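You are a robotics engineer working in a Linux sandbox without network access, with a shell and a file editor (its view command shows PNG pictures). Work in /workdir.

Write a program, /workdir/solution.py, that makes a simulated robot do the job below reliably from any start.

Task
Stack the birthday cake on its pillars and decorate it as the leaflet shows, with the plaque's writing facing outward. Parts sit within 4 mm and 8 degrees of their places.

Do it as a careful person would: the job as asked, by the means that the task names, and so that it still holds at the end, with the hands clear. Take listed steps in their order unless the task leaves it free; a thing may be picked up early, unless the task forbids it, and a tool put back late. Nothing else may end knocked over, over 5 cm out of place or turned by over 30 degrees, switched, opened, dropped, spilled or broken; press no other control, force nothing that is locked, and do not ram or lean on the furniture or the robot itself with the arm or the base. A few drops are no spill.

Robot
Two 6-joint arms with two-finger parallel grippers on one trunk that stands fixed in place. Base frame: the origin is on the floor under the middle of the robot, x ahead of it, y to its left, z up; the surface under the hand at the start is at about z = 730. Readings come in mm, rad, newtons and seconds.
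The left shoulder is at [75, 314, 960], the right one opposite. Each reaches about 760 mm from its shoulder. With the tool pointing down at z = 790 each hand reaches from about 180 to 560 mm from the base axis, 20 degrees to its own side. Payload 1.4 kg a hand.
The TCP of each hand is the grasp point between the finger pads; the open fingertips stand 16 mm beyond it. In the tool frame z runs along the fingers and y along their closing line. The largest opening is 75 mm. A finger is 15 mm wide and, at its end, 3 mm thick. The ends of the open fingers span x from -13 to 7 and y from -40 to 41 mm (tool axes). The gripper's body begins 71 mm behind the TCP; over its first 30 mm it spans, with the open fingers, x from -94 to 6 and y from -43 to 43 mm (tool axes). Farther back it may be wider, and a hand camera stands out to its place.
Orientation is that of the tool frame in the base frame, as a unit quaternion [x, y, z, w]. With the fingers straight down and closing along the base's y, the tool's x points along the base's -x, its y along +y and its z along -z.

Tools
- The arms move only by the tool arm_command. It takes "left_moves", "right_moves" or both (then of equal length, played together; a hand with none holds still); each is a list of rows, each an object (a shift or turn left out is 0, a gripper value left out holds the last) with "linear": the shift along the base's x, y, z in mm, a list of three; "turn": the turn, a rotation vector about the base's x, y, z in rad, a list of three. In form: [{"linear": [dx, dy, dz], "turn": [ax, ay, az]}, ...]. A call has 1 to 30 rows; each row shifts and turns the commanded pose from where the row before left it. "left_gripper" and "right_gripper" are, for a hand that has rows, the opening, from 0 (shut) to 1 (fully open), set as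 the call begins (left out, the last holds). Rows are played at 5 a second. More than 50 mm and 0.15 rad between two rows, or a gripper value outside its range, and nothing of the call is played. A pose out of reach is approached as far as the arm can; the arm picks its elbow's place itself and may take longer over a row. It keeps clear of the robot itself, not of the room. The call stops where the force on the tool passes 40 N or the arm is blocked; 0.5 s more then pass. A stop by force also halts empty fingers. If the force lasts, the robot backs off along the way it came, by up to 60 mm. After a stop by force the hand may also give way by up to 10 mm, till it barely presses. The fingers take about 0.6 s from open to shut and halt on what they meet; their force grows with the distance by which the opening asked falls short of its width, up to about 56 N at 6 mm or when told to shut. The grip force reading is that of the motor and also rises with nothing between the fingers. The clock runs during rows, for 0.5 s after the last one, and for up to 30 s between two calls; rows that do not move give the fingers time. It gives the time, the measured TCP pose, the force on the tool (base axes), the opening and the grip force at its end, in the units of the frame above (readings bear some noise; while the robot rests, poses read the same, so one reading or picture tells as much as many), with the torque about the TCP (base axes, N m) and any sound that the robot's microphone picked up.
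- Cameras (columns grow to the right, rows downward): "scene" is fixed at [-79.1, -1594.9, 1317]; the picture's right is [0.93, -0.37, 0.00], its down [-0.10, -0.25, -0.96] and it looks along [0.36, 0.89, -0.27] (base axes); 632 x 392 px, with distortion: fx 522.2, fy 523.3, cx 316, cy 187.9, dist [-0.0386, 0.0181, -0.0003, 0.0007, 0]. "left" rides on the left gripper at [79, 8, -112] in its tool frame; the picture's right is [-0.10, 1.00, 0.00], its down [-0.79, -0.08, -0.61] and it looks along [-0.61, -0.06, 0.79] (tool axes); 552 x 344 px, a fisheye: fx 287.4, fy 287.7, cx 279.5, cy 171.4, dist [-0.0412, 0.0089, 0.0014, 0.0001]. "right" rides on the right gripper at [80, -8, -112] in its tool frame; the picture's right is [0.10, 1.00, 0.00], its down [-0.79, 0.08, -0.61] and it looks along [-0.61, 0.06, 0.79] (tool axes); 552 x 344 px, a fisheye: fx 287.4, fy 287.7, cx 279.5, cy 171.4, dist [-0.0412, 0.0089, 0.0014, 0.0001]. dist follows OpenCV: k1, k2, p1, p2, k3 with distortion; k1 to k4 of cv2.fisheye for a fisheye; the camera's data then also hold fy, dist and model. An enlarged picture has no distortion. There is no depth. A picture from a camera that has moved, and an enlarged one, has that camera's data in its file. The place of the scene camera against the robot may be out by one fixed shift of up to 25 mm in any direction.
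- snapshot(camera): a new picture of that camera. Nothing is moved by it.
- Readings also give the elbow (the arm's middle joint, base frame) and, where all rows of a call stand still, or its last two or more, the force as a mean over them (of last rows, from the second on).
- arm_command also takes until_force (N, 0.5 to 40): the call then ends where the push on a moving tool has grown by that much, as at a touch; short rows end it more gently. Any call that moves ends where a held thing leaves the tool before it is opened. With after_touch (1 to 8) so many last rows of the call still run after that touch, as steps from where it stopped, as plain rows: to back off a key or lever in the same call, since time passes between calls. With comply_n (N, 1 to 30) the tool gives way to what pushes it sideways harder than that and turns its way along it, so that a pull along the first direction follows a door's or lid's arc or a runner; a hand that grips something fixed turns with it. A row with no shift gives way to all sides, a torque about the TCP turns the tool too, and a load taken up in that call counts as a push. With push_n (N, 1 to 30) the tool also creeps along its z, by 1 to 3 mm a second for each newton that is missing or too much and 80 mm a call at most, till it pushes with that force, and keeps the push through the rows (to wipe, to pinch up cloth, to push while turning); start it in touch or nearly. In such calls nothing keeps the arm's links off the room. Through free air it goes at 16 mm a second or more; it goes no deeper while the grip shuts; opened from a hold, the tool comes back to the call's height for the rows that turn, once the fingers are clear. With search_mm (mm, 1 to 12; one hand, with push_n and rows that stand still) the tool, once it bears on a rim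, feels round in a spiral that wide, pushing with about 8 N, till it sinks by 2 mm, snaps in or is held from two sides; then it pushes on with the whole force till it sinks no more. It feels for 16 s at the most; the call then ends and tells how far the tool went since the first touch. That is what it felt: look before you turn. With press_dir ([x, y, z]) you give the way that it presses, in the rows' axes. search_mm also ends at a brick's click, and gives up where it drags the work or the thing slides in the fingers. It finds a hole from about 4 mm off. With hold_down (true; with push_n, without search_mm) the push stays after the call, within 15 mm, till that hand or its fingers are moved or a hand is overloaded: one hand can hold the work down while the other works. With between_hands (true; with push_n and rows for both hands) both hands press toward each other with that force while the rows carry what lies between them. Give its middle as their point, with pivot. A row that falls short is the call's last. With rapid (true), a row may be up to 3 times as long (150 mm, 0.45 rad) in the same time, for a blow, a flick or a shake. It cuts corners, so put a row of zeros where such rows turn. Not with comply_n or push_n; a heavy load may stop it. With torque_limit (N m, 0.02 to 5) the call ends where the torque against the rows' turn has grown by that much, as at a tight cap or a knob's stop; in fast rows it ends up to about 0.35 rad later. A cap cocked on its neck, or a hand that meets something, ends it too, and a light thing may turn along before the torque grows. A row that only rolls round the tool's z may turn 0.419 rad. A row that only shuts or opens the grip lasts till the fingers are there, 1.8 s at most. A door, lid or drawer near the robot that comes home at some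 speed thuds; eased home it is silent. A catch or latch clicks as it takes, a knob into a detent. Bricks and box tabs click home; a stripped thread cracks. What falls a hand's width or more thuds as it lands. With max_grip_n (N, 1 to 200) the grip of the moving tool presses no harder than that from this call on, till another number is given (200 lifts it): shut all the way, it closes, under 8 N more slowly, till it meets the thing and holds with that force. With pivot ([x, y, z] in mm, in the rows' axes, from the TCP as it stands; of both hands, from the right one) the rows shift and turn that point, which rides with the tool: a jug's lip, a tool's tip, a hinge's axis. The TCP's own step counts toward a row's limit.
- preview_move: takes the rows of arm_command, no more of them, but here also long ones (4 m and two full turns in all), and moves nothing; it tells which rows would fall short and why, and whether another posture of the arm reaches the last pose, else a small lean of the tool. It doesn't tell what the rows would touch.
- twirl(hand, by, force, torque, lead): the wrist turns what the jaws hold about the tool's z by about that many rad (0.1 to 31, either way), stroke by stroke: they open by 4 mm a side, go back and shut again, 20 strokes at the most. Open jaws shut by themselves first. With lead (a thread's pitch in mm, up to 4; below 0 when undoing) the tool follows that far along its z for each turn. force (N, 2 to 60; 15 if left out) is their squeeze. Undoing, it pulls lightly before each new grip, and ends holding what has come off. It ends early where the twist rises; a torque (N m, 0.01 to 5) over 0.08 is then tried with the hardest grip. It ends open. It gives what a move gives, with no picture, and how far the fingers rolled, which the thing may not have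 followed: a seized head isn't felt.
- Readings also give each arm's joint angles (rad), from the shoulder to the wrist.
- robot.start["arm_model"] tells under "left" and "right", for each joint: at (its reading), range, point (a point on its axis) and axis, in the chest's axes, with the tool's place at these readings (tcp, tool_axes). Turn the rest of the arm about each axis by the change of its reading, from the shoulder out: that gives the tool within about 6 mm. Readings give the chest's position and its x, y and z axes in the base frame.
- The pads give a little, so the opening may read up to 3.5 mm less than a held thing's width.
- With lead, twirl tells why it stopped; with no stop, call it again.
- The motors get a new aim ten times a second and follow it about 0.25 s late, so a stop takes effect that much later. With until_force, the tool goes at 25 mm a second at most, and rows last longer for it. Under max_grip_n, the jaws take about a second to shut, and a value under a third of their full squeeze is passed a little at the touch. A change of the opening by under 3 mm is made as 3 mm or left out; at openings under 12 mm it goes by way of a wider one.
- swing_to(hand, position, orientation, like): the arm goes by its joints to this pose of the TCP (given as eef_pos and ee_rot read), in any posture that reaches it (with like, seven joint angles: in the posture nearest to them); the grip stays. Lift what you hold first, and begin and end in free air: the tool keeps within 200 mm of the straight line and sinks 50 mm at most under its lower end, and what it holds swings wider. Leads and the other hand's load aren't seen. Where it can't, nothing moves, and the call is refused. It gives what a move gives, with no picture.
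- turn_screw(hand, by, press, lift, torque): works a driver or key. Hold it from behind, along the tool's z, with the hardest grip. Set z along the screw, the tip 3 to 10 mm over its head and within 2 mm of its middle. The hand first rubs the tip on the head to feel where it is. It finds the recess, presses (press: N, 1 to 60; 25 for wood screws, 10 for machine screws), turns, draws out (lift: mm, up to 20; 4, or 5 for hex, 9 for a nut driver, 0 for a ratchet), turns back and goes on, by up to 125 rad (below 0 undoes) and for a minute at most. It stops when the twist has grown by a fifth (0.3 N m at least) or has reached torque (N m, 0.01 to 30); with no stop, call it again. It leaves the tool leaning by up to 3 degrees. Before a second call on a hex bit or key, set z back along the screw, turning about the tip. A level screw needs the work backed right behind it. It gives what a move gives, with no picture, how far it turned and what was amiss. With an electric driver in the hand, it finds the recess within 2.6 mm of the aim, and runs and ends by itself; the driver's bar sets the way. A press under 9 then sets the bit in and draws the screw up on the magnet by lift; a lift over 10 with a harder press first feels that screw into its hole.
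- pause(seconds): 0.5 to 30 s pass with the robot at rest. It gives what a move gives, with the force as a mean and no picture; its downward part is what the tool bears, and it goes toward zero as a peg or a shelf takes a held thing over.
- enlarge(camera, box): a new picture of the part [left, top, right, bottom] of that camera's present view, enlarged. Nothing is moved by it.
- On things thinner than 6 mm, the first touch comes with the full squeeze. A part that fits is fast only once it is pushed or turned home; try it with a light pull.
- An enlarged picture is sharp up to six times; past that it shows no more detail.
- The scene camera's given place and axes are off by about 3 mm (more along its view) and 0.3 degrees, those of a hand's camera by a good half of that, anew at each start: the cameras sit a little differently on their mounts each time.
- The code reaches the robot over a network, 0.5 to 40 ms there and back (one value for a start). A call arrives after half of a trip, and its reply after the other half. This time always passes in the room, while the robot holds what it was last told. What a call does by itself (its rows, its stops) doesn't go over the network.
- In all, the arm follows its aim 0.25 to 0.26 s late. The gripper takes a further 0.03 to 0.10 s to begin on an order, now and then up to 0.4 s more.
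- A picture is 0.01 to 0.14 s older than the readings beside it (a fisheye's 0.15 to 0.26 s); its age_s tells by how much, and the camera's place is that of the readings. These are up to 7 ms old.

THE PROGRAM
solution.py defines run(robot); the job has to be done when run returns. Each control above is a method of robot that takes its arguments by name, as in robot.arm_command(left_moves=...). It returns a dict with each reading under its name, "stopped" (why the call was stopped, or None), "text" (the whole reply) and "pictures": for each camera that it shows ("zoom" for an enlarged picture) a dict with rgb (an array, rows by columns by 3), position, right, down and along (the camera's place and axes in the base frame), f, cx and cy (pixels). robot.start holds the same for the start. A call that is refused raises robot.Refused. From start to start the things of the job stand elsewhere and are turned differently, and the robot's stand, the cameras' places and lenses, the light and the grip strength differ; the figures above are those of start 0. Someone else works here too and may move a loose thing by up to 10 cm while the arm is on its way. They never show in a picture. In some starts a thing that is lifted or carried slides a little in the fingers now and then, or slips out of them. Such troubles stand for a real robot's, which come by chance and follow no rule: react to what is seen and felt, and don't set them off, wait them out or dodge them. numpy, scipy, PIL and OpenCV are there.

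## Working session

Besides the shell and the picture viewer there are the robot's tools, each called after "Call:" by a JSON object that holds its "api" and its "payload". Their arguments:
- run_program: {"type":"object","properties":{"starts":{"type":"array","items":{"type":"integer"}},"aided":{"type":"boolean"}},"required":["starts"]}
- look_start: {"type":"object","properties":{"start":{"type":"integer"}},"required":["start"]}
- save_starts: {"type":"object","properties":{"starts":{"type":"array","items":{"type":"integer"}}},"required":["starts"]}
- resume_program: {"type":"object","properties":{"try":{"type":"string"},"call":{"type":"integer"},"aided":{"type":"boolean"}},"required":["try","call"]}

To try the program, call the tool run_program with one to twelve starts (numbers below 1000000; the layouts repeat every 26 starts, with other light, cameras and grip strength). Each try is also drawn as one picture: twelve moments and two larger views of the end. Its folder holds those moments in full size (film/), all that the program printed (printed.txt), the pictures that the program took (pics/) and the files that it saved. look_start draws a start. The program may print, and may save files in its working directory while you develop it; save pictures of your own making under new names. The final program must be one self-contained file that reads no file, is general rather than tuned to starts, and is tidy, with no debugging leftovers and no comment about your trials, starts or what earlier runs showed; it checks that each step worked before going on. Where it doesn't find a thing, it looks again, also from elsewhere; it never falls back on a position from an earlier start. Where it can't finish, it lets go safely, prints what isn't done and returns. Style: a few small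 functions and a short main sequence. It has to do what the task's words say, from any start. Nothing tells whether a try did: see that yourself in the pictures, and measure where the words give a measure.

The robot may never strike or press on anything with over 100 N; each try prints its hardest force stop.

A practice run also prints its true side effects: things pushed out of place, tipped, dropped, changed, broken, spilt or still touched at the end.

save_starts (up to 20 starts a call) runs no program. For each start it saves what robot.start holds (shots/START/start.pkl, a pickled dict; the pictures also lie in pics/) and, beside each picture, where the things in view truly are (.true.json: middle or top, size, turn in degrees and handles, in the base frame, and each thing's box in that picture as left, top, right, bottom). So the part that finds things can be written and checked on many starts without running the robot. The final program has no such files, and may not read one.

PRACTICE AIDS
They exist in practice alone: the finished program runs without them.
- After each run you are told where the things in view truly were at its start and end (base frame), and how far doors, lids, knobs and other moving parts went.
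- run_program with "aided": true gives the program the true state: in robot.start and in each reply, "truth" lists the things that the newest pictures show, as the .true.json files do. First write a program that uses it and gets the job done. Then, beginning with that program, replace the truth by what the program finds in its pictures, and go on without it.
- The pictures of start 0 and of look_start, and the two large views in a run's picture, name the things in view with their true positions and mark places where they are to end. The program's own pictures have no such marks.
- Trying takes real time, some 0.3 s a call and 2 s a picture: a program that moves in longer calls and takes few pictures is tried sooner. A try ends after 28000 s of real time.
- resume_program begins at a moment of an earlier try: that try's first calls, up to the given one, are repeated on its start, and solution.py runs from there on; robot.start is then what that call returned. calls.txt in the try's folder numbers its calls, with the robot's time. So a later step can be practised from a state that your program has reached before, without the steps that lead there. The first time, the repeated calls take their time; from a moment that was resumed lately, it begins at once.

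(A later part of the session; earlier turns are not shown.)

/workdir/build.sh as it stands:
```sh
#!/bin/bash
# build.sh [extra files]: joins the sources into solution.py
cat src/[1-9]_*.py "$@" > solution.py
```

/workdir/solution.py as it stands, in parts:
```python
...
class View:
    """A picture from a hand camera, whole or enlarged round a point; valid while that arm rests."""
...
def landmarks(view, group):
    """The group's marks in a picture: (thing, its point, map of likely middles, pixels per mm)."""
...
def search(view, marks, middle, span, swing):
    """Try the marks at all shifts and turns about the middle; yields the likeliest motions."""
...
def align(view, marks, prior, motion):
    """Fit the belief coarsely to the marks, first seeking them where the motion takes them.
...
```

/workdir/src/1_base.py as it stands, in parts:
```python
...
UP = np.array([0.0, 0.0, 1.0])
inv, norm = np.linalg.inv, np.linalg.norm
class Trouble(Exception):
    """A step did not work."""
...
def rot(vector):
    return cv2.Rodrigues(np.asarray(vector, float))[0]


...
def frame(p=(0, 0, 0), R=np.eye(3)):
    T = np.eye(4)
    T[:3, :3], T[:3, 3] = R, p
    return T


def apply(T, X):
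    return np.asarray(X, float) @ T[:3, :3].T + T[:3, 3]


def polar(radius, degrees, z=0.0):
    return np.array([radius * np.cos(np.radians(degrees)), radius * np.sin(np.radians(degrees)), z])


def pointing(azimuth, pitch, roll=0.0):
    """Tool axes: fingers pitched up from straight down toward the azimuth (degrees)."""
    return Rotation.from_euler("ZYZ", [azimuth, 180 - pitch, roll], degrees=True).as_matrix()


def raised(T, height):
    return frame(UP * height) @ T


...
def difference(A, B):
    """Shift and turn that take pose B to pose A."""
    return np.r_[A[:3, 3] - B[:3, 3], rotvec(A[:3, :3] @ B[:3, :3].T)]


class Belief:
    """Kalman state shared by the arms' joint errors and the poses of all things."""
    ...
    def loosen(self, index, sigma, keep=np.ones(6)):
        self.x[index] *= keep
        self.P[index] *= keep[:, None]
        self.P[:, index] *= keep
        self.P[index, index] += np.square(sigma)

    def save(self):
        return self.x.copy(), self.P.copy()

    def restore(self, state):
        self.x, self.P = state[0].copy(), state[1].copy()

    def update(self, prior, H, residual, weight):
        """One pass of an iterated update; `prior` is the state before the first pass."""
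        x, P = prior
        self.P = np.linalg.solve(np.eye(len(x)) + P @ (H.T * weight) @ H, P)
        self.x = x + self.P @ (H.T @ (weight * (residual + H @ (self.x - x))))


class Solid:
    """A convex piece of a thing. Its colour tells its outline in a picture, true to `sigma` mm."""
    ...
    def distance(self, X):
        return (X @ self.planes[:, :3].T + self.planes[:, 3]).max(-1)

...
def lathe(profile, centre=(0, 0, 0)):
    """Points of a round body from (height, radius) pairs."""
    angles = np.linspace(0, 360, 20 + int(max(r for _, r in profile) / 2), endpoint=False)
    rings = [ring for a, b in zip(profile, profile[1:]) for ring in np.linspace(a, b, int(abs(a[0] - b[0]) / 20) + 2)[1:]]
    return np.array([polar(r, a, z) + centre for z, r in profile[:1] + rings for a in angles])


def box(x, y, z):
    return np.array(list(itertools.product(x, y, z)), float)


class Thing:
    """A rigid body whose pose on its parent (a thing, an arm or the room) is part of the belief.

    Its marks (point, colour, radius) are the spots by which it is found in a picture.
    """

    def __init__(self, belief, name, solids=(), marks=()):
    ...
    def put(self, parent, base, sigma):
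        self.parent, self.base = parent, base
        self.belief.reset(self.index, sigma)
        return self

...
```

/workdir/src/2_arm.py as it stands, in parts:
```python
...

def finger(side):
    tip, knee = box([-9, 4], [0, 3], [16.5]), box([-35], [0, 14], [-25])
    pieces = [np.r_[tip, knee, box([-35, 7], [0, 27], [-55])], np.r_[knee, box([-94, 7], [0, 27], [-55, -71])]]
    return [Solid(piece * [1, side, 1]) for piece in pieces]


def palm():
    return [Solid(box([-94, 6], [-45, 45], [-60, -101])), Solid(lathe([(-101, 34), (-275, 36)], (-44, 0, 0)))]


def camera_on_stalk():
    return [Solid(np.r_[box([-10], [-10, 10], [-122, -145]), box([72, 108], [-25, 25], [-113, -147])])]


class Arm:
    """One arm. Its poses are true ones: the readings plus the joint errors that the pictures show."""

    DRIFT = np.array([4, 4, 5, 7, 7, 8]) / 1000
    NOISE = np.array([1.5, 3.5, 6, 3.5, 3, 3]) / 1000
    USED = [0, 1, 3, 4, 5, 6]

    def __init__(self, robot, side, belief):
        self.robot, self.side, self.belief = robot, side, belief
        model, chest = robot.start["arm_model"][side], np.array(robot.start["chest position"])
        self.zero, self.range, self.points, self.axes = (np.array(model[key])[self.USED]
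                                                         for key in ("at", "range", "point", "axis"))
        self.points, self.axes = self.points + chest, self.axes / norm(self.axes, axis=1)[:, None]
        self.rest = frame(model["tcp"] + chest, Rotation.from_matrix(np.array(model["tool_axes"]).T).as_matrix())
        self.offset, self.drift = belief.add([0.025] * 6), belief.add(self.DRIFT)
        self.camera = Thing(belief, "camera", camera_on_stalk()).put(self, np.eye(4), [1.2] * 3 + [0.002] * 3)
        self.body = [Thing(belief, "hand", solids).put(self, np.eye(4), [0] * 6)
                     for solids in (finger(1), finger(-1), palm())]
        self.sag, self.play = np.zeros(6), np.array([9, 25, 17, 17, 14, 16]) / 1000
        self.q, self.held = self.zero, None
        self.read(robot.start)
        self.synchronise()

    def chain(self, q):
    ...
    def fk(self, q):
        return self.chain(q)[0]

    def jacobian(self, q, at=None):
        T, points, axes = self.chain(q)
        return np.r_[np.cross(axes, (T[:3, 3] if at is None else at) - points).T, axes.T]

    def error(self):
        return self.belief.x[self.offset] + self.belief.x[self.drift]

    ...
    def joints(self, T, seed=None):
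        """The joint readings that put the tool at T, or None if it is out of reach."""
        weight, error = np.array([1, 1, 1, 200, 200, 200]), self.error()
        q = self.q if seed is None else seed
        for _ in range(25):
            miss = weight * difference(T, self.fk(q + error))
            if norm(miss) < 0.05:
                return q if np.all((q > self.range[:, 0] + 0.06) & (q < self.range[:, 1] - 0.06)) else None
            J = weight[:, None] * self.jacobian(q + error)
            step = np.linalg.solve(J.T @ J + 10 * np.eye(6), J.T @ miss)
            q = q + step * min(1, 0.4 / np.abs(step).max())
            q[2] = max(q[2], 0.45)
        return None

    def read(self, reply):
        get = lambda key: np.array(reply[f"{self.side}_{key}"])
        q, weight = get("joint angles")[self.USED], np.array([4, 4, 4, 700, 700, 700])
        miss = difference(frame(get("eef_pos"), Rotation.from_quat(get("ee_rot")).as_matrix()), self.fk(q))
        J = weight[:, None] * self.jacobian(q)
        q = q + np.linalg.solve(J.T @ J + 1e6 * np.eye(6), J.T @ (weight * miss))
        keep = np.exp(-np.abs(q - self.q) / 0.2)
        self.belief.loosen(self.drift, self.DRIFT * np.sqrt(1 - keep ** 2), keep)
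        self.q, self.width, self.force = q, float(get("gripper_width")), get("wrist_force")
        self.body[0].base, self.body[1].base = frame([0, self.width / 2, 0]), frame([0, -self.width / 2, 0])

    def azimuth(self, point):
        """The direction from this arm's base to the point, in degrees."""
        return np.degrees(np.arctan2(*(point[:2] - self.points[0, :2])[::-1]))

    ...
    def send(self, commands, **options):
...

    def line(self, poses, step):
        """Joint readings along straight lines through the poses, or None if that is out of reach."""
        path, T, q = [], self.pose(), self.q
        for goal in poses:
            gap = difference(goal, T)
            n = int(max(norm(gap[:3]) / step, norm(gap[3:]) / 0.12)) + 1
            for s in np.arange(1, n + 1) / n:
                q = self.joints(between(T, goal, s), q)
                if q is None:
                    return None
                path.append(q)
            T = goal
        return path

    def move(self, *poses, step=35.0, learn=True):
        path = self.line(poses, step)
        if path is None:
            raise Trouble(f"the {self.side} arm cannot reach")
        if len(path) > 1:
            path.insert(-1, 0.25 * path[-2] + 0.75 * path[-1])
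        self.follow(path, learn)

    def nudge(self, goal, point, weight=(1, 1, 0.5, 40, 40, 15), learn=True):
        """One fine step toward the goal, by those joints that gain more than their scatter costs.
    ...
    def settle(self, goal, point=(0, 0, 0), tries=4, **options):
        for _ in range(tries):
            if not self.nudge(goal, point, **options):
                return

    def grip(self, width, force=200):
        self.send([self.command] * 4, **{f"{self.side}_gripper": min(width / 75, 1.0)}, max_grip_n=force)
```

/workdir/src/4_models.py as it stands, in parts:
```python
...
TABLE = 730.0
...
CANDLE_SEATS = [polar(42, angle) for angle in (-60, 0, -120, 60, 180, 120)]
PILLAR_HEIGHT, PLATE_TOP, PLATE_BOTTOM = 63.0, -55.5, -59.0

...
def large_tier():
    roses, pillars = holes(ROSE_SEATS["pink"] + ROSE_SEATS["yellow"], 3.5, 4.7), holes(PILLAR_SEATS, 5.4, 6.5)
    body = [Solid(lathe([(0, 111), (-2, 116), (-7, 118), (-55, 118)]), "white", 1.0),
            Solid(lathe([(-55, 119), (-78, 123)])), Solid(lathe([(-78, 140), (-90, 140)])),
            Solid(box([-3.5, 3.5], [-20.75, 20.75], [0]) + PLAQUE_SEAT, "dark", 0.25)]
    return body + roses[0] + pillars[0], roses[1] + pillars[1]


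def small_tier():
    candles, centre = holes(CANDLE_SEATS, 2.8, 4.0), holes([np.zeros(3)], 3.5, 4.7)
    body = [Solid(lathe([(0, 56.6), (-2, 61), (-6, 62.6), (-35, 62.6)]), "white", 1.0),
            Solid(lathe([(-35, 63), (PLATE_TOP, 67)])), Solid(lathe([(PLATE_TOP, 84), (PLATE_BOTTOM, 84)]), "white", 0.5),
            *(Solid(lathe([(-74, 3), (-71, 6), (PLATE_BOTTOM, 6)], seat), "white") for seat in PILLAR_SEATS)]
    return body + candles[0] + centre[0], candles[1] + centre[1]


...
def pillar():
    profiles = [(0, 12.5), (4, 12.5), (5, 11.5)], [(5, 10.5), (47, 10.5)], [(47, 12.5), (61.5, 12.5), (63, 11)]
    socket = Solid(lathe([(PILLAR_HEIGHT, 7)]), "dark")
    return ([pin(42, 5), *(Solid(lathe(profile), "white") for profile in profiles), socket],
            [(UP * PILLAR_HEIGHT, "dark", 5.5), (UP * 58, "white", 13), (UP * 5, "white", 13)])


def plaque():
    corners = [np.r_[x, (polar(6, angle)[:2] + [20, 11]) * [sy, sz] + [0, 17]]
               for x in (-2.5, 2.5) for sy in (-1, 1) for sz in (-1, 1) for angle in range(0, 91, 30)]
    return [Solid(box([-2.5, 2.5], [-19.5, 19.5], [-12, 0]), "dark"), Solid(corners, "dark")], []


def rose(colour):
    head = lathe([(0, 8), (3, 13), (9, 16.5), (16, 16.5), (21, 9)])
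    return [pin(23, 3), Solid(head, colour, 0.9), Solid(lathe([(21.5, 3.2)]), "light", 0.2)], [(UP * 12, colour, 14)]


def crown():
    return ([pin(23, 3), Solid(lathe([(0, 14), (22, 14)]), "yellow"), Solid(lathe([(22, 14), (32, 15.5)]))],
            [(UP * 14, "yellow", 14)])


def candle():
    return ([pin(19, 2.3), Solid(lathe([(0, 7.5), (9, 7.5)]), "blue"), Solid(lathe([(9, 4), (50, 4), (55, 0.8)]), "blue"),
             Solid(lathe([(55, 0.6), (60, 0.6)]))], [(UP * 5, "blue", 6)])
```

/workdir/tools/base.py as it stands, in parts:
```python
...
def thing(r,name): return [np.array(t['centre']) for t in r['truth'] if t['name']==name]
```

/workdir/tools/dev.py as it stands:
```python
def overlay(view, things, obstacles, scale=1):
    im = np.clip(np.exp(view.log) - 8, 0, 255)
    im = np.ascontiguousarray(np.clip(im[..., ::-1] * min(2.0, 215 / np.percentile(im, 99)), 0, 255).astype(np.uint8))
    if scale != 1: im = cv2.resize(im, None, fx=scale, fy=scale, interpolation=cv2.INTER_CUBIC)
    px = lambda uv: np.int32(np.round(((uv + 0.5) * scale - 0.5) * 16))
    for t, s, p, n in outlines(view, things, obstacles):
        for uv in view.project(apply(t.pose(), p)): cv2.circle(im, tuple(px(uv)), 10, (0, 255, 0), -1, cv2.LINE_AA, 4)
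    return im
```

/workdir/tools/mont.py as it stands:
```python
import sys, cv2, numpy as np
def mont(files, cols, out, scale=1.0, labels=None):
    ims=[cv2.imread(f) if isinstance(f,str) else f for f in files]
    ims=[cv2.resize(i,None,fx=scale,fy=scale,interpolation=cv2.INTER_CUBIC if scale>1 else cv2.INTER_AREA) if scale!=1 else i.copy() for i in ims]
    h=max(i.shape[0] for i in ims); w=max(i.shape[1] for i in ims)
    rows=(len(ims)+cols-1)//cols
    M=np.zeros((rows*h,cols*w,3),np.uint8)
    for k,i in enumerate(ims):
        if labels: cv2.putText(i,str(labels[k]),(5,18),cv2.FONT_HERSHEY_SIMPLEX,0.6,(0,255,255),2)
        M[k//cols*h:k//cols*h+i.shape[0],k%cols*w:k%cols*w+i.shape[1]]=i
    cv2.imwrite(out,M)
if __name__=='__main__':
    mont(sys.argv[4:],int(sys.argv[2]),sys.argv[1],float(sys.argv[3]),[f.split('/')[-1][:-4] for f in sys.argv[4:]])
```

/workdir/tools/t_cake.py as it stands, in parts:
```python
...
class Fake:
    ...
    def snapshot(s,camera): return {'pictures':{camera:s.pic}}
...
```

```bash
cd /workdir
python3 - <<'EOF'
s=open('src/1_base.py').read()
s=s.replace('''def box(x, y, z):
    return np.array(list(itertools.product(x, y, z)), float)
''','''def box(x, y, z):
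    return np.array(list(itertools.product(x, y, z)), float)


def wire(*corners):
    """Points along the edges of the convex body with these corners."""
    corners = np.concatenate(corners)
    edges = {pair for face in ConvexHull(corners).simplices for pair in itertools.combinations(sorted(face), 2)}
    return np.concatenate([np.linspace(corners[a], corners[b], int(norm(corners[a] - corners[b]) / 12) + 2) for a, b in edges])
''')
open('src/1_base.py','w').write(s)
s=open('src/2_arm.py').read()
a=s.index("def finger(side):"); b=s.index("class Arm:")
s=s[:a]+'''def finger(side):
    tip, knee = box([-9, 4], [0, 3], [16.5]), box([-35], [0, 14], [-25])
    pieces = wire(tip, knee, box([-35, 7], [0, 27], [-55])), wire(knee, box([-94, 7], [0, 27], [-55, -71]))
    return [Solid(piece * [1, side, 1]) for piece in pieces]


def palm():
    return [Solid(wire(box([-94, 6], [-45, 45], [-60, -101]))), Solid(lathe([(-101, 36), (-205, 38)], (-44, 0, 0)))]


def camera_on_stalk():
    return [Solid(wire(box([-10], [-10, 10], [-122, -145]), box([72, 108], [-25, 25], [-113, -147])))]


'''+s[b:]
s=s.replace('''        self.offset, self.drift = belief.add([0.025] * 6), belief.add(self.DRIFT)
''','''        self.offset, self.drift = belief.add(self.OFFSET), belief.add(self.DRIFT)
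        H = np.zeros((3, len(belief.x)))
        H[:, self.offset] = self.jacobian(self.zero)[:3]
        belief.update(belief.save(), H, np.zeros(3), np.full(3, 1 / 5 ** 2))  # the fingertips are read to a few mm
''')
s=s.replace('''    DRIFT = np''','''    OFFSET = np.array([14, 55, 55, 55, 35, 40]) / 1000
    STIFFNESS = np.array([80, 80, 80, 10, 10, 10]) * 1000
    DRIFT = np''')
s=s.replace('''                return q if np.all((q > self.range[:, 0] + 0.06) & (q < self.range[:, 1] - 0.06)) else None''',
'''                return q if np.all((q > self.range[:, 0] + 0.06) & (q < self.range[:, 1] - 0.06)) and q[2] < 2.7 else None''')
s=s.replace('''    def line(self, poses, step):
        """Joint readings along straight lines through the poses, or None if that is out of reach."""
        path, T, q = [], self.pose(), self.q
''','''    def line(self, poses, step, q=None):
        """Joint readings along straight lines through the poses, or None if that is out of reach."""
        q = self.q if q is None else q
        path, T = [], self.fk(q + self.error())
''')
s=s.replace('''    def read(self, reply):''','''    def posture(self, T):
        """The joint readings for T, wherever the arm is now."""
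        return self.joints(T, np.array([np.radians(self.azimuth(T[:3, 3])), 0.5, 1.3, 0.9, 1.57, 0]))

    def read(self, reply):''')
open('src/2_arm.py','w').write(s)
EOF
cat > src/5_world.py <<'EOF'


# ---------------------------------------------------------------- the bench

class Bench:
    """Both arms and all things, at first with only a rough idea of where these stand."""

    def __init__(self, robot):
        self.belief = Belief()
        self.left, self.right = Arm(robot, "left", self.belief), Arm(robot, "right", self.belief)
        self.things, self.found = [], set()
        furniture = [box([150, 1200], [-900, 700], [TABLE, 690]), box([-150, 150], [-440, 440], [820, 900])]
        self.room = self.add("room", ([Solid(piece) for piece in furniture], []), None, (0, 0, 0), [0] * 6)
        self.cake = self.add("large tier", large_tier(), None, (610, -10, TABLE + 90), LOST)
        self.stand = self.add("stand", ([Solid(lathe([(0, 63), (-55, 63)]))], []), None, (520, -270, TABLE + 55), LOST)
        self.tier = self.add("small tier", small_tier(), self.stand, -PLATE_BOTTOM * UP, SEATED)
        self.block = self.add("block", ([Solid(box([-57, 57], [-58, 58], [0, -49]))], []), None, (480, -450, TABLE + 49), LOST)
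        self.pillars = [self.add("pillar", pillar(), self.block, (x, y, 0), SEATED) for x, y in ((-28, -30), (28, 30), (28, -30))]
        self.plaque = self.add("plaque", plaque(), self.block, (-28, 30, 2), SEATED)
        self.tray = self.add("tray", ([Solid(box([-76, 76], [-130, 130], [0, -31.5]))], []), None, (510, 290, TABLE + 31.5), LOST)
        models = {"pink rose": rose("pink"), "yellow rose": rose("yellow"), "crown": crown(), "candle": candle()}
        for k, name in enumerate(TRAY):
            self.add(name, models[name], self.tray, (50.7 * (k // 5 - 1), 52 * (2 - k % 5), 0), SEATED)
        self.found.add(self.room)

    def add(self, name, model, parent, place, sigma):
        self.things.append(Thing(self.belief, name, *model).put(parent, frame(place), sigma))
        return self.things[-1]

    def group(self, root):
        """The thing and all that stands on it."""
        return [root] + [member for thing in self.things if thing.parent is root for member in self.group(thing)]

    def standing(self, *but):
        return [thing for root in self.found for thing in self.group(root) if thing not in but]

    def obstacles(self):
        return self.standing() + [thing for arm in (self.left, self.right) for thing in arm.body + self.group(arm)[1:]]


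class Clearance:
    """Tells how far a hand, with its arm and its load, would be from the things round it."""

    def __init__(self, bench, arm, width=None, but=(), load=()):
        other = bench.left if arm is bench.right else bench.right
        things = bench.standing(*but) + other.body + [other.camera] + bench.group(other)[1:]
        self.arm, self.around = arm, [(s, t.pose()) for t in things for s in t.solids if s.planes is not None]
        self.centres = np.array([apply(T, solid.centre) for solid, T in self.around])
        self.radii = np.array([solid.radius for solid, _ in self.around])
        half = (arm.width if width is None else width) / 2
        self.hand = [(s, frame([0, y, 0])) for t, y in zip(arm.body + [arm.camera], (half, -half, 0, 0)) for s in t.solids]
        self.hand += [(s, inv(arm.pose()) @ t.pose()) for t in load for s in t.solids if s.planes is not None]

    def at(self, q, most=30.0):
        T, joints, _ = self.arm.chain(q + self.arm.error())
        links, gap = np.r_[np.linspace(joints[4], joints[3], 3), np.linspace(joints[3], joints[2], 6)[1:]], most
        for solid, pose in ((solid, T @ on_tool) for solid, on_tool in self.hand):
            for k in np.flatnonzero(norm(self.centres - apply(pose, solid.centre), axis=1) < self.radii + solid.radius + gap):
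                other, relative = self.around[k][0], inv(self.around[k][1]) @ pose
                gap = min(gap, other.distance(apply(relative, solid.points)).min(),
                          solid.distance(apply(inv(relative), other.points)).min())
        for k in np.flatnonzero(norm(self.centres - links[:, None], axis=2).min(0) < self.radii + 45 + gap):
            gap = min(gap, self.around[k][0].distance(apply(inv(self.around[k][1]), links)).min() - 45)
        return gap

    def along(self, path, most=30.0):
        return -np.inf if path is None else min(self.at(q, most) for q in path)


def travel(bench, arm, goal):
    """Take the hand to the goal by the lowest arch that is clear of everything."""
    room, start = Clearance(bench, arm, load=bench.group(arm)[1:]), arm.pose()
    ends = [arm.q, arm.posture(goal)]
    if ends[1] is None:
        raise Trouble(f"the {arm.side} arm cannot reach")
    wanted, best = min(22.0, room.along(ends) - 1), (-np.inf, None)
    for height in [0, *np.arange(min(start[2, 3], goal[2, 3]) + 25, 1150, 25)]:
        poses = [raised(T, height - T[2, 3]) for T in (start, goal) if height > T[2, 3] + 5] + [goal]
        path = arm.line(poses, 25)
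        if path is not None:
            middle = [q for q in path if min(norm(arm.fk(q)[:2, 3] - arm.fk(end)[:2, 3]) for end in ends) > 20]
            gap = min(room.along(path) + 22 - wanted, room.along(middle) if middle else 30)
            best = max(best, (gap, poses), key=lambda item: item[0])
            if gap >= 22:
                break
    if best[0] < 8:
        raise Trouble(f"no clear way for the {arm.side} arm")
    arm.move(*best[1])


def park(bench, arm):
    side = 1 if arm is bench.left else -1
    travel(bench, arm, frame([270, 430 * side, 990], pointing(30 * side, 5)))


def look(bench, arm, things, point=None, half=None):
    """Take a picture and fit the belief to these things in it. Returns how well each one fits."""
    return track(View(arm, point, half), things, bench.obstacles(), bench.belief.save())


def viewpoint(point, azimuth, pitch, distance, lean=22):
    """The tool pose from which the hand's camera sees the point in the free half of its picture."""
    R = pointing(azimuth, pitch)
    return frame(point - R @ (distance * rot([0, -np.radians(lean), 0])[:, 2] + [79, 0, -112]), R)


def recognise(bench, view, root, span=150):
    """Seek a thing, with all that stands on it, anywhere near its believed place in the picture."""
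    group, prior = bench.group(root), bench.belief.save()
    marks, swing = landmarks(view, group), 0.63 if root in (bench.tray, bench.block) else 0.42
    for motion in search(view, marks, root.pose()[:3, 3], span, swing):
        if align(view, marks, prior, motion) > 0.6:
            fits = track(view, group, set(bench.obstacles() + group), prior)
            if fits and np.mean(list(fits.values())) > 0.45:
                return True
        bench.belief.restore(prior)
    return False


def find(bench, arm, root):
    """Find a thing afresh, looking from one place after another."""
    root.put(None, root.pose(), LOST)
    middle = root.pose()[:3, 3]
    for shift in ([0, 0, 0], [-90, 0, 0], [80, 0, 0], [0, 90, 0], [0, -90, 0]):
        point = middle + shift
        for pitch in (15, 25, 35):
            pose = viewpoint(point, arm.azimuth(point), pitch, 400)
            if arm.posture(pose) is not None:
                travel(bench, arm, pose)
                if recognise(bench, View(arm), root):
                    bench.found.add(root)
                    return
                break
    raise Trouble(f"the {root.name} was not found")
EOF
python3 - <<'EOF'
s=open('/workdir/src/4_models.py').read()
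s=s.replace('''PILLAR_HEIGHT, PLATE_TOP''','''TRAY = (["pink rose", "yellow rose"] * 2 + ["yellow rose", "pink rose", "yellow rose", "pink rose", "crown"]
        + ["candle"] * 6)
LOST, NUDGED, SEATED = [70, 70, 0.4, 0, 0, 0.3], [1, 1, 0, 0, 0, 0.006], [0.3, 0.3, 0.2, 0.008, 0.008, 0.01]
PILLAR_HEIGHT, PLATE_TOP''')
open('/workdir/src/4_models.py','w').write(s)
EOF
cat > tools/log.py <<'EOF'


# ---- development logging
import pickle as _pickle
np.set_printoptions(precision=1, suppress=True, linewidth=200)
exec_dev = None
SHOTS = []
_track = track
def track(view, things, obstacles, prior, *a, **k):
    fits = _track(view, things, obstacles, prior, *a, **k)
    if fits:
        im = overlay(view, things, obstacles); n = len(SHOTS)
        SHOTS.append(dict(n=n, side=view.arm.side, f=view.f, c=view.c, dist=view.dist, pose=view.pose(), q=view.arm.q, tool=view.arm.pose(), width=view.arm.width,
                          things=[(t.name, t.pose(), fits.get(t), t in things) for t in obstacles], image=cv2.imencode('.png', np.clip(np.exp(view.log) - 7.5, 0, 255).astype(np.uint8))[1]))
        cv2.putText(im, f"{n} " + " ".join(f"{t.name[:2]}{v:.1f}" for t, v in list(fits.items())[:6]), (4, 16), cv2.FONT_HERSHEY_SIMPLEX, 0.5, (0, 255, 255), 1)
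        cv2.imwrite(f"ov_{n:03d}.jpg", im)
    return fits
def dump():
    _pickle.dump(SHOTS, open('shots.pkl', 'wb'))
def truth(robot, name, camera='scene'):
    return [(t['centre'], t['yaw'], t['tilt']) for t in robot.snapshot(camera=camera).get('truth', []) if name in t['name']]
EOF
cat > /tmp/drag.py <<'EOF'
TIP = np.array([-2.5, 0, 16.5])
def run(robot):
    bench=Bench(robot); L,R=bench.left,bench.right
    find(bench,L,bench.tray); find(bench,L,bench.cake); park(bench,L)
    find(bench,R,bench.block); find(bench,R,bench.stand); find(bench,R,bench.cake)
    for t in (bench.cake,bench.stand,bench.tray,bench.block): print(t.name,t.pose()[:3,3])
    a=R; a.grip(0,20)
    c=bench.cake.pose()[:3,3]; goal=np.array([390,-40,c[2]]); u=(goal-c)/norm(goal-c)
    room=Clearance(bench,a,but=[bench.cake]); own=Clearance(bench,a); best=[]
    for az in range(-30,50,15):
        for pitch in (30,35,40):
            for roll in (-90,-70,70,90):
                Rm=pointing(az,pitch,roll); T=frame(c+133*u-78*UP-Rm@TIP,Rm); q=a.posture(T)
                if q is None: continue
                path=a.line([frame(goal-c)@T],50,q)
                if path is None: continue
                best.append((min(room.along([q]+path),3*own.at(a.posture(raised(T,25))))-0.05*pitch-0.02*abs(az),az,pitch,roll))
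    best.sort(reverse=True); print(best[:4]); _,az,pitch,roll=best[0]; Rm=pointing(az,pitch,roll)
    rim=lambda:frame(bench.cake.pose()[:3,3]+133*u-78*UP-Rm@TIP,Rm)
    travel(bench,a,frame(u*15)@raised(rim(),70)); print(look(bench,a,[bench.cake]).values())
    a.move(frame(u*3)@raised(rim(),20),step=15); print(look(bench,a,[bench.cake]).values())
    a.settle(raised(rim(),8),TIP); a.nudge(raised(rim(),2),TIP); a.nudge(raised(rim(),-2),TIP,learn=False); print('at',difference(a.pose(),rim())[:3],a.force)
    def load():
        J=a.jacobian(a.q+a.error(),apply(a.pose(),TIP))[:3]; w=1/(a.play*a.STIFFNESS)
        return np.linalg.lstsq((J*w).T,w*a.STIFFNESS*(a.command-a.q-a.sag),rcond=None)[0]
    def step(T,N,keep=1.0):
        F=load()*keep; F[2]=-N; q=a.joints(T); J=a.jacobian(q+a.error(),apply(T,TIP))[:3]
        c0,c1=a.command,q+a.sag+J.T@F/a.STIFFNESS
        a.send([c0+(c1-c0)*s for s in (1/3,2/3,1,1)])
        d=difference(a.pose()@frame(TIP),T@frame(TIP))
        print(' N',N,'tip',apply(a.pose(),TIP),'err',d[:3],np.degrees(d[3:]),'load',load(),'read',a.force,'lag',((a.command-a.q-a.sag)*1000).round())
    T=rim()
    for N in (4,8): step(T,N,0)
    for N in (8,14,22):
        T=frame(apply(a.pose(),TIP)-Rm@TIP,Rm); step(T,N,0); c0=bench.cake.pose()[:3,3]; t0=apply(a.pose(),TIP)
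        for k in range(8):
            t=apply(a.pose(),TIP); T=frame(t+u*6-Rm@TIP,Rm); step(T,N)
            if norm((apply(a.pose(),TIP)-t0)[:2])>5: break
        bench.belief.loosen(bench.cake.index,[5,5,0,0,0,0.02]); print(look(bench,a,[bench.cake]).values(),'cake moved',bench.cake.pose()[:3,3]-c0,'tip',apply(a.pose(),TIP)-t0,truth(robot,'large','right'))
        if norm(bench.cake.pose()[:3,3]-c0)>3: break
        step(frame(apply(a.pose(),TIP)-Rm@TIP,Rm),0,0); a.move(raised(rim(),8),step=5,learn=False); a.settle(raised(rim(),4),TIP);a.nudge(raised(rim(),-2),TIP,learn=False); step(rim(),4,0)
    else:
        dump(); return
    for k in range(8):
        t=apply(a.pose(),TIP); step(frame(t+u*15-Rm@TIP,Rm),N)
    print(truth(robot,'large','right'))
    step(frame(apply(a.pose(),TIP)-Rm@TIP,Rm),0,0); a.move(frame(u*15)@raised(a.pose(),100),learn=False); dump()
EOF
./build.sh tools/dev.py tools/log.py /tmp/drag.py; python3 -c "exec(open('solution.py').read())"
```

```text
(no output)
```

Call:
{"api": "run_program", "payload": {"starts": [30], "aided": true}}

```text
start 30: the program crashed; ended at 71 s after 42 calls; force stops 0; side effects: cake low broken; cake low is still touched; picture: runs/016_start30/film.png
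truly, at the start (base frame, mm): large cake tier middle [604.0, -46.0, 775.0], turned -89.0 degrees; small cake tier middle [551.0, -301.0, 807.0], turned -90.0 degrees; pink sugar rose middle [410.0, 340.0, 760.0], turned -72.0 degrees; yellow sugar rose middle [425.0, 290.0, 760.0], turned -72.0 degrees; pink sugar rose middle [441.0, 241.0, 760.0], turned -72.0 degrees; yellow sugar rose middle [457.0, 191.0, 760.0], turned -72.0 degrees; yellow sugar rose middle [473.0, 142.0, 760.0], turned -72.0 degrees; pink sugar rose middle [458.0, 356.0, 760.0], turned -72.0 degrees; yellow sugar rose middle [474.0, 306.0, 760.0], turned -72.0 degrees; pink sugar rose middle [490.0, 257.0, 760.0], turned -72.0 degrees; gold crown middle [506.0, 207.0, 765.0], turned -72.0 degrees; blue candle middle [522.0, 158.0, 782.0], turned -72.0 degrees; blue candle middle [507.0, 371.0, 782.0], turned -72.0 degrees; blue candle middle [523.0, 322.0, 782.0], turned -72.0 degrees; blue candle middle [539.0, 272.0, 782.0], turned -72.0 degrees; blue candle middle [554.0, 223.0, 782.0], turned -72.0 degrees
truly, at the end (base frame, mm): large cake tier middle [604.0, -46.0, 773.0], turned -89.0 degrees; small cake tier middle [551.0, -301.0, 807.0], turned -90.0 degrees; pink sugar rose middle [410.0, 340.0, 760.0], turned -72.0 degrees; yellow sugar rose middle [425.0, 290.0, 760.0], turned -72.0 degrees; pink sugar rose middle [441.0, 241.0, 760.0], turned -72.0 degrees; yellow sugar rose middle [457.0, 191.0, 760.0], turned -72.0 degrees; yellow sugar rose middle [473.0, 142.0, 760.0], turned -72.0 degrees; pink sugar rose middle [458.0, 356.0, 760.0], turned -72.0 degrees; yellow sugar rose middle [474.0, 306.0, 760.0], turned -72.0 degrees; pink sugar rose middle [490.0, 257.0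, 760.0], turned -72.0 degrees; gold crown middle [506.0, 207.0, 765.0], turned -72.0 degrees; blue candle middle [522.0, 158.0, 782.0], turned -72.0 degrees; blue candle middle [507.0, 371.0, 782.0], turned -72.0 degrees; blue candle middle [523.0, 322.0, 782.0], turned -72.0 degrees; blue candle middle [539.0, 272.0, 782.0], turned -72.0 degrees; blue candle middle [554.0, 223.0, 782.0], turned -72.0 degrees
] load [-0.1 -0.1 -3.9] read [-0.6  0.1  1.8] lag [  0.  26.  15.  39. -21.   4.]
 N 8 tip [479.2 -44.3 743. ] err [0.2 1.3 0.7] [0.5 0.1 0. ] load [-0.3 -0.2 -7.1] read [1.1 0.2 4.7] lag [  1.  49.  28.  73. -39.  13.]
 N 8 tip [478.5 -43.4 742.8] err [-0.7  0.9 -0.2] [0.5 0.2 0.1] load [-0.6 -0.3 -6.8] read [1.7 1.1 5.1] lag [  1.  49.  22.  78. -39.  14.]
 N 8 tip [477.4 -43.  742.3] err [ 4.9  0.4 -0.4] [0.5 0.1 0.2] load [-2.7 -0.5 -4.3] read [3.8 1.5 7.3] lag [ 10.  40.  45.  87. -35.  27.]
 N 8 tip [475.8 -43.9 741.4] err [ 4.3 -1.  -0.9] [ 0.  -0.4  0.2] load [-4.6 -0.5 -5.7] read [5.  1.  7.5] lag [ 13.  45.  44. 137. -64.  37.]
 N 8 tip [474.8 -44.2 740.7] err [ 5.  -0.3 -0.8] [-0.  -0.3  0.3] load [-6.3 -0.4 -5.7] read [6.  1.  8.3] lag [ 20.  46.  60. 163. -79.  45.]
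 N 8 tip [471.2 -44.7 739.9] err [ 2.4 -0.6 -0.8] [-0.1 -0.1  0.4] load [-7.4 -0.4 -6.4] read [6.6 1.5 9.8] lag [ 22.  55.  57. 192. -94.  50.]
dict_values([np.float64(0.025)]) cake moved [0.2 0.1 0. ] tip [-7.8 -1.6 -3.4] [([604.0, -46.0, 774.0], -89.0, 0)]
 N 0 tip [462.5 -47.5 733.6] err [-8.3 -2.6 -5.8] [-0.4  1.6  0.2] load [ 0.5 -0.2  0.9] read [-1.3 -0.4  0.2] lag [ -3.  -1. -13. -12.  12.  -4.]
 N 4 tip [478.2 -44.5 742.3] err [-1.   1.1  0.1] [-0.   0.7  0.4] load [ 0.6 -0.  -3.8] read [0.6 1.4 2.2] lag [  0.  22.  24.  18. -15.  11.]
 N 14 tip [474.4 -45.9 739.3] err [-3.8 -1.5 -3. ] [-0.2  1.2  0.6] load [ -0.3  -0.2 -12.4] read [ 0.8  1.3 10.8] lag [  2.  80.  46. 112. -70.  33.]
 N 14 tip [472.9 -45.2 738.4] err [ 4.6  0.7 -0.9] [ 0.7 -0.2  0.7] load [-3.5 -0.7 -9.2] read [ 2.1  0.9 11. ] lag [ 11.  76.  50. 152. -68.  46.]
Traceback (most recent call last):
  File "solution.py", line 831, in run
    t=apply(a.pose(),TIP); T=frame(t+u*6-Rm@TIP,Rm); step(T,N)
                                                     ~~~~^^^^^
  File "solution.py", line 823, in step
    a.send([c0+(c1-c0)*s for s in (1/3,2/3,1,1)])
    ~~~~~~^^^^^^^^^^^^^^^^^^^^^^^^^^^^^^^^^^^^^^^
  File "solution.py", line 291, in send
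    raise Trouble(f"the {self.side} arm was stopped ({reply['stopped'] or 'out of reach'})")
<run_path>.Trouble: the right arm was stopped (stopped in row 4 (right hand): the arm was blocked (hand on something outside); the commanded pose is now the measured one)
```

```bash
cd /workdir && head -14 runs/016_start30/printed.txt | cut -c1-220; ls runs/016_start30 | tr '\n' ' '; python3 tools/mont.py view/m1.png 3 1 $(ls runs/016_start30/ov_*.jpg | tail -3)
```

```text
large tier [605.5 -41.4 820.2]
stand [ 554.5 -292.7  785. ]
tray [488.8 249.9 761.2]
block [ 387.4 -370.5  779. ]
[(np.float64(-12.530322929488182), 15, 30, -70), (np.float64(-14.038409964604574), 30, 30, -70), (np.float64(-15.384957803047849), 45, 30, -70), (np.float64(-18.113883878642582), 0, 30, -90)]
dict_values([np.float64(0.7282608695652174)])
dict_values([np.float64(0.7432432432432432)])
at [2.1 1.3 1.9] [-2.8 -0.4  2.5]
 N 4 tip [480.  -44.  743.8] err [1.1 1.6 1.6] [ 0.5 -0.2 -0.1] load [-0.1 -0.1 -3.9] read [-0.6  0.1  1.8] lag [  0.  26.  15.  39. -21.   4.]
 N 8 tip [479.2 -44.3 743. ] err [0.2 1.3 0.7] [0.5 0.1 0. ] load [-0.3 -0.2 -7.1] read [1.1 0.2 4.7] lag [  1.  49.  28.  73. -39.  13.]
 N 8 tip [478.5 -43.4 742.8] err [-0.7  0.9 -0.2] [0.5 0.2 0.1] load [-0.6 -0.3 -6.8] read [1.7 1.1 5.1] lag [  1.  49.  22.  78. -39.  14.]
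 N 8 tip [477.4 -43.  742.3] err [ 4.9  0.4 -0.4] [0.5 0.1 0.2] load [-2.7 -0.5 -4.3] read [3.8 1.5 7.3] lag [ 10.  40.  45.  87. -35.  27.]
 N 8 tip [475.8 -43.9 741.4] err [ 4.3 -1.  -0.9] [ 0.  -0.4  0.2] load [-4.6 -0.5 -5.7] read [5.  1.  7.5] lag [ 13.  45.  44. 137. -64.  37.]
 N 8 tip [474.8 -44.2 740.7] err [ 5.  -0.3 -0.8] [-0.  -0.3  0.3] load [-6.3 -0.4 -5.7] read [6.  1.  8.3] lag [ 20.  46.  60. 163. -79.  45.]
calls.txt film film.png ov_000.jpg ov_001.jpg ov_002.jpg ov_003.jpg ov_004.jpg ov_005.jpg ov_006.jpg ov_007.jpg pics printed.txt solution.py 
```

View /workdir/runs/016_start30/film.png

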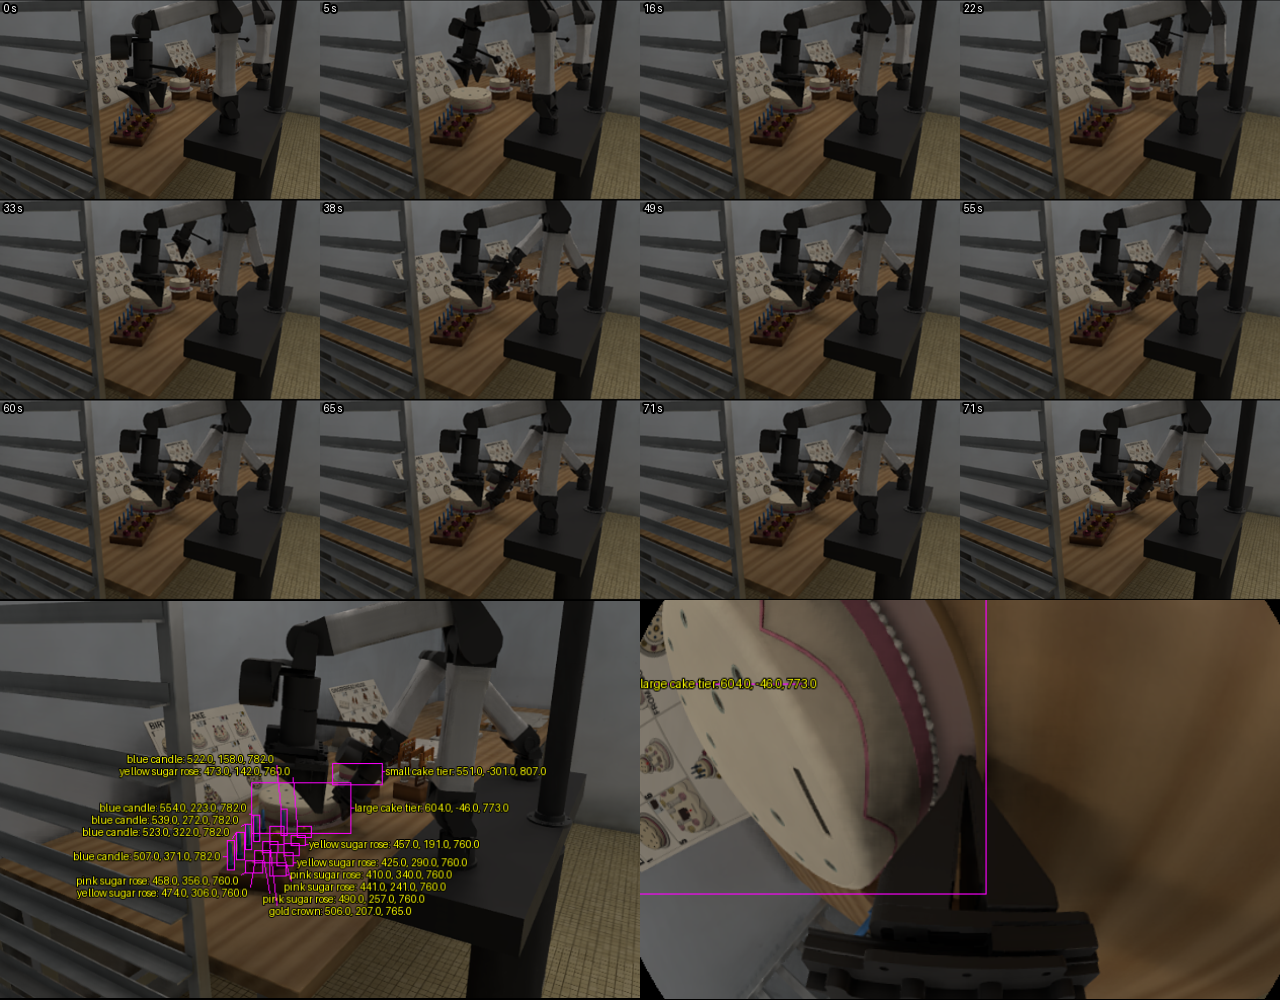

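View /workdir/view/m1.png

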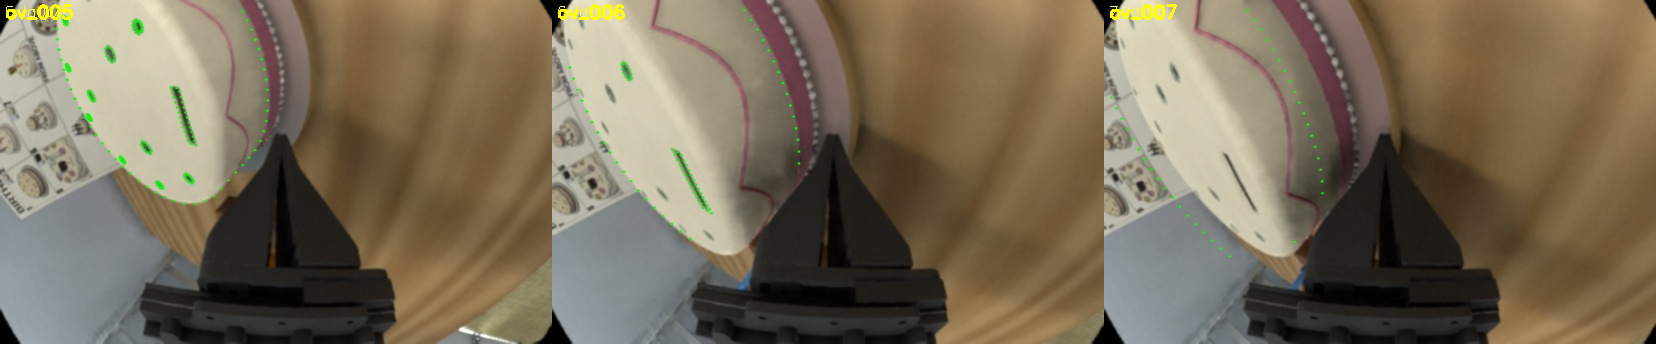

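```bash
cd /workdir
cat > /tmp/drag.py <<'EOF'
TIP = np.array([-2.5, 0, 16.5])
def run(robot):
    bench=Bench(robot); L,R=bench.left,bench.right
    push=robot.start['truth'][0]['centre'][0]<600
    park(bench,L)
    find(bench,R,bench.stand); find(bench,R,bench.cake); find(bench,R,bench.block)
    a=R; a.grip(0,20); u=polar(1,190)
    Rm=pointing(10,45,-90); r,z=(142,-84) if push else (134,-78)
    rim=lambda:frame(bench.cake.pose()[:3,3]+r*u+z*UP-Rm@TIP,Rm)
    print('gap',Clearance(bench,a).at(a.posture(frame(u*8)@raised(rim(),20))))
    travel(bench,a,frame(u*25)@raised(rim(),80)); print(look(bench,a,[bench.cake]).values())
    a.move(frame(u*(12 if push else 3))@raised(rim(),20),step=15); print(look(bench,a,[bench.cake]).values())
    if push: a.settle(frame(u*8)@raised(rim(),8),TIP); a.settle(frame(u*8)@rim(),TIP); a.nudge(rim(),TIP)
    else: a.settle(raised(rim(),8),TIP); a.nudge(raised(rim(),2),TIP); a.nudge(raised(rim(),-2),TIP,learn=False)
    print('at',difference(a.pose(),rim())[:3],a.force)
    def load():
        J=a.jacobian(a.q+a.error(),apply(a.pose(),TIP))[:3]; w=1/(a.play*a.STIFFNESS)
        return np.linalg.lstsq((J*w).T,w*a.STIFFNESS*(a.command-a.q-a.sag),rcond=None)[0]
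    def step(T,F):
        q=a.joints(T); J=a.jacobian(q+a.error(),apply(T,TIP))[:3]
        c0,c1=a.command,q+a.sag+J.T@F/a.STIFFNESS
        a.send([c0+(c1-c0)*s for s in (1/3,2/3,1,1)])
        d=difference(a.pose()@frame(TIP),T@frame(TIP))
        print(' F',F,'err',d[:3],np.degrees(d[3:]),'load',load(),'read',a.force,truth(robot,'large','right'))
        return d
    T=rim()
    for N in (2,4,6,8,10,12,14,17) if push else (3,6,9,12,15):
        d=step(T,-N*(u if push else UP))
        if push and -d[:3]@u>15: break
    step(a.pose(),np.zeros(3)); a.move(frame(u*25)@raised(a.pose(),30),learn=False); a.move(raised(a.pose(),70)); print(truth(robot,'large','right'))
EOF
./build.sh tools/dev.py tools/log.py /tmp/drag.py
```

```text
(no output)
```

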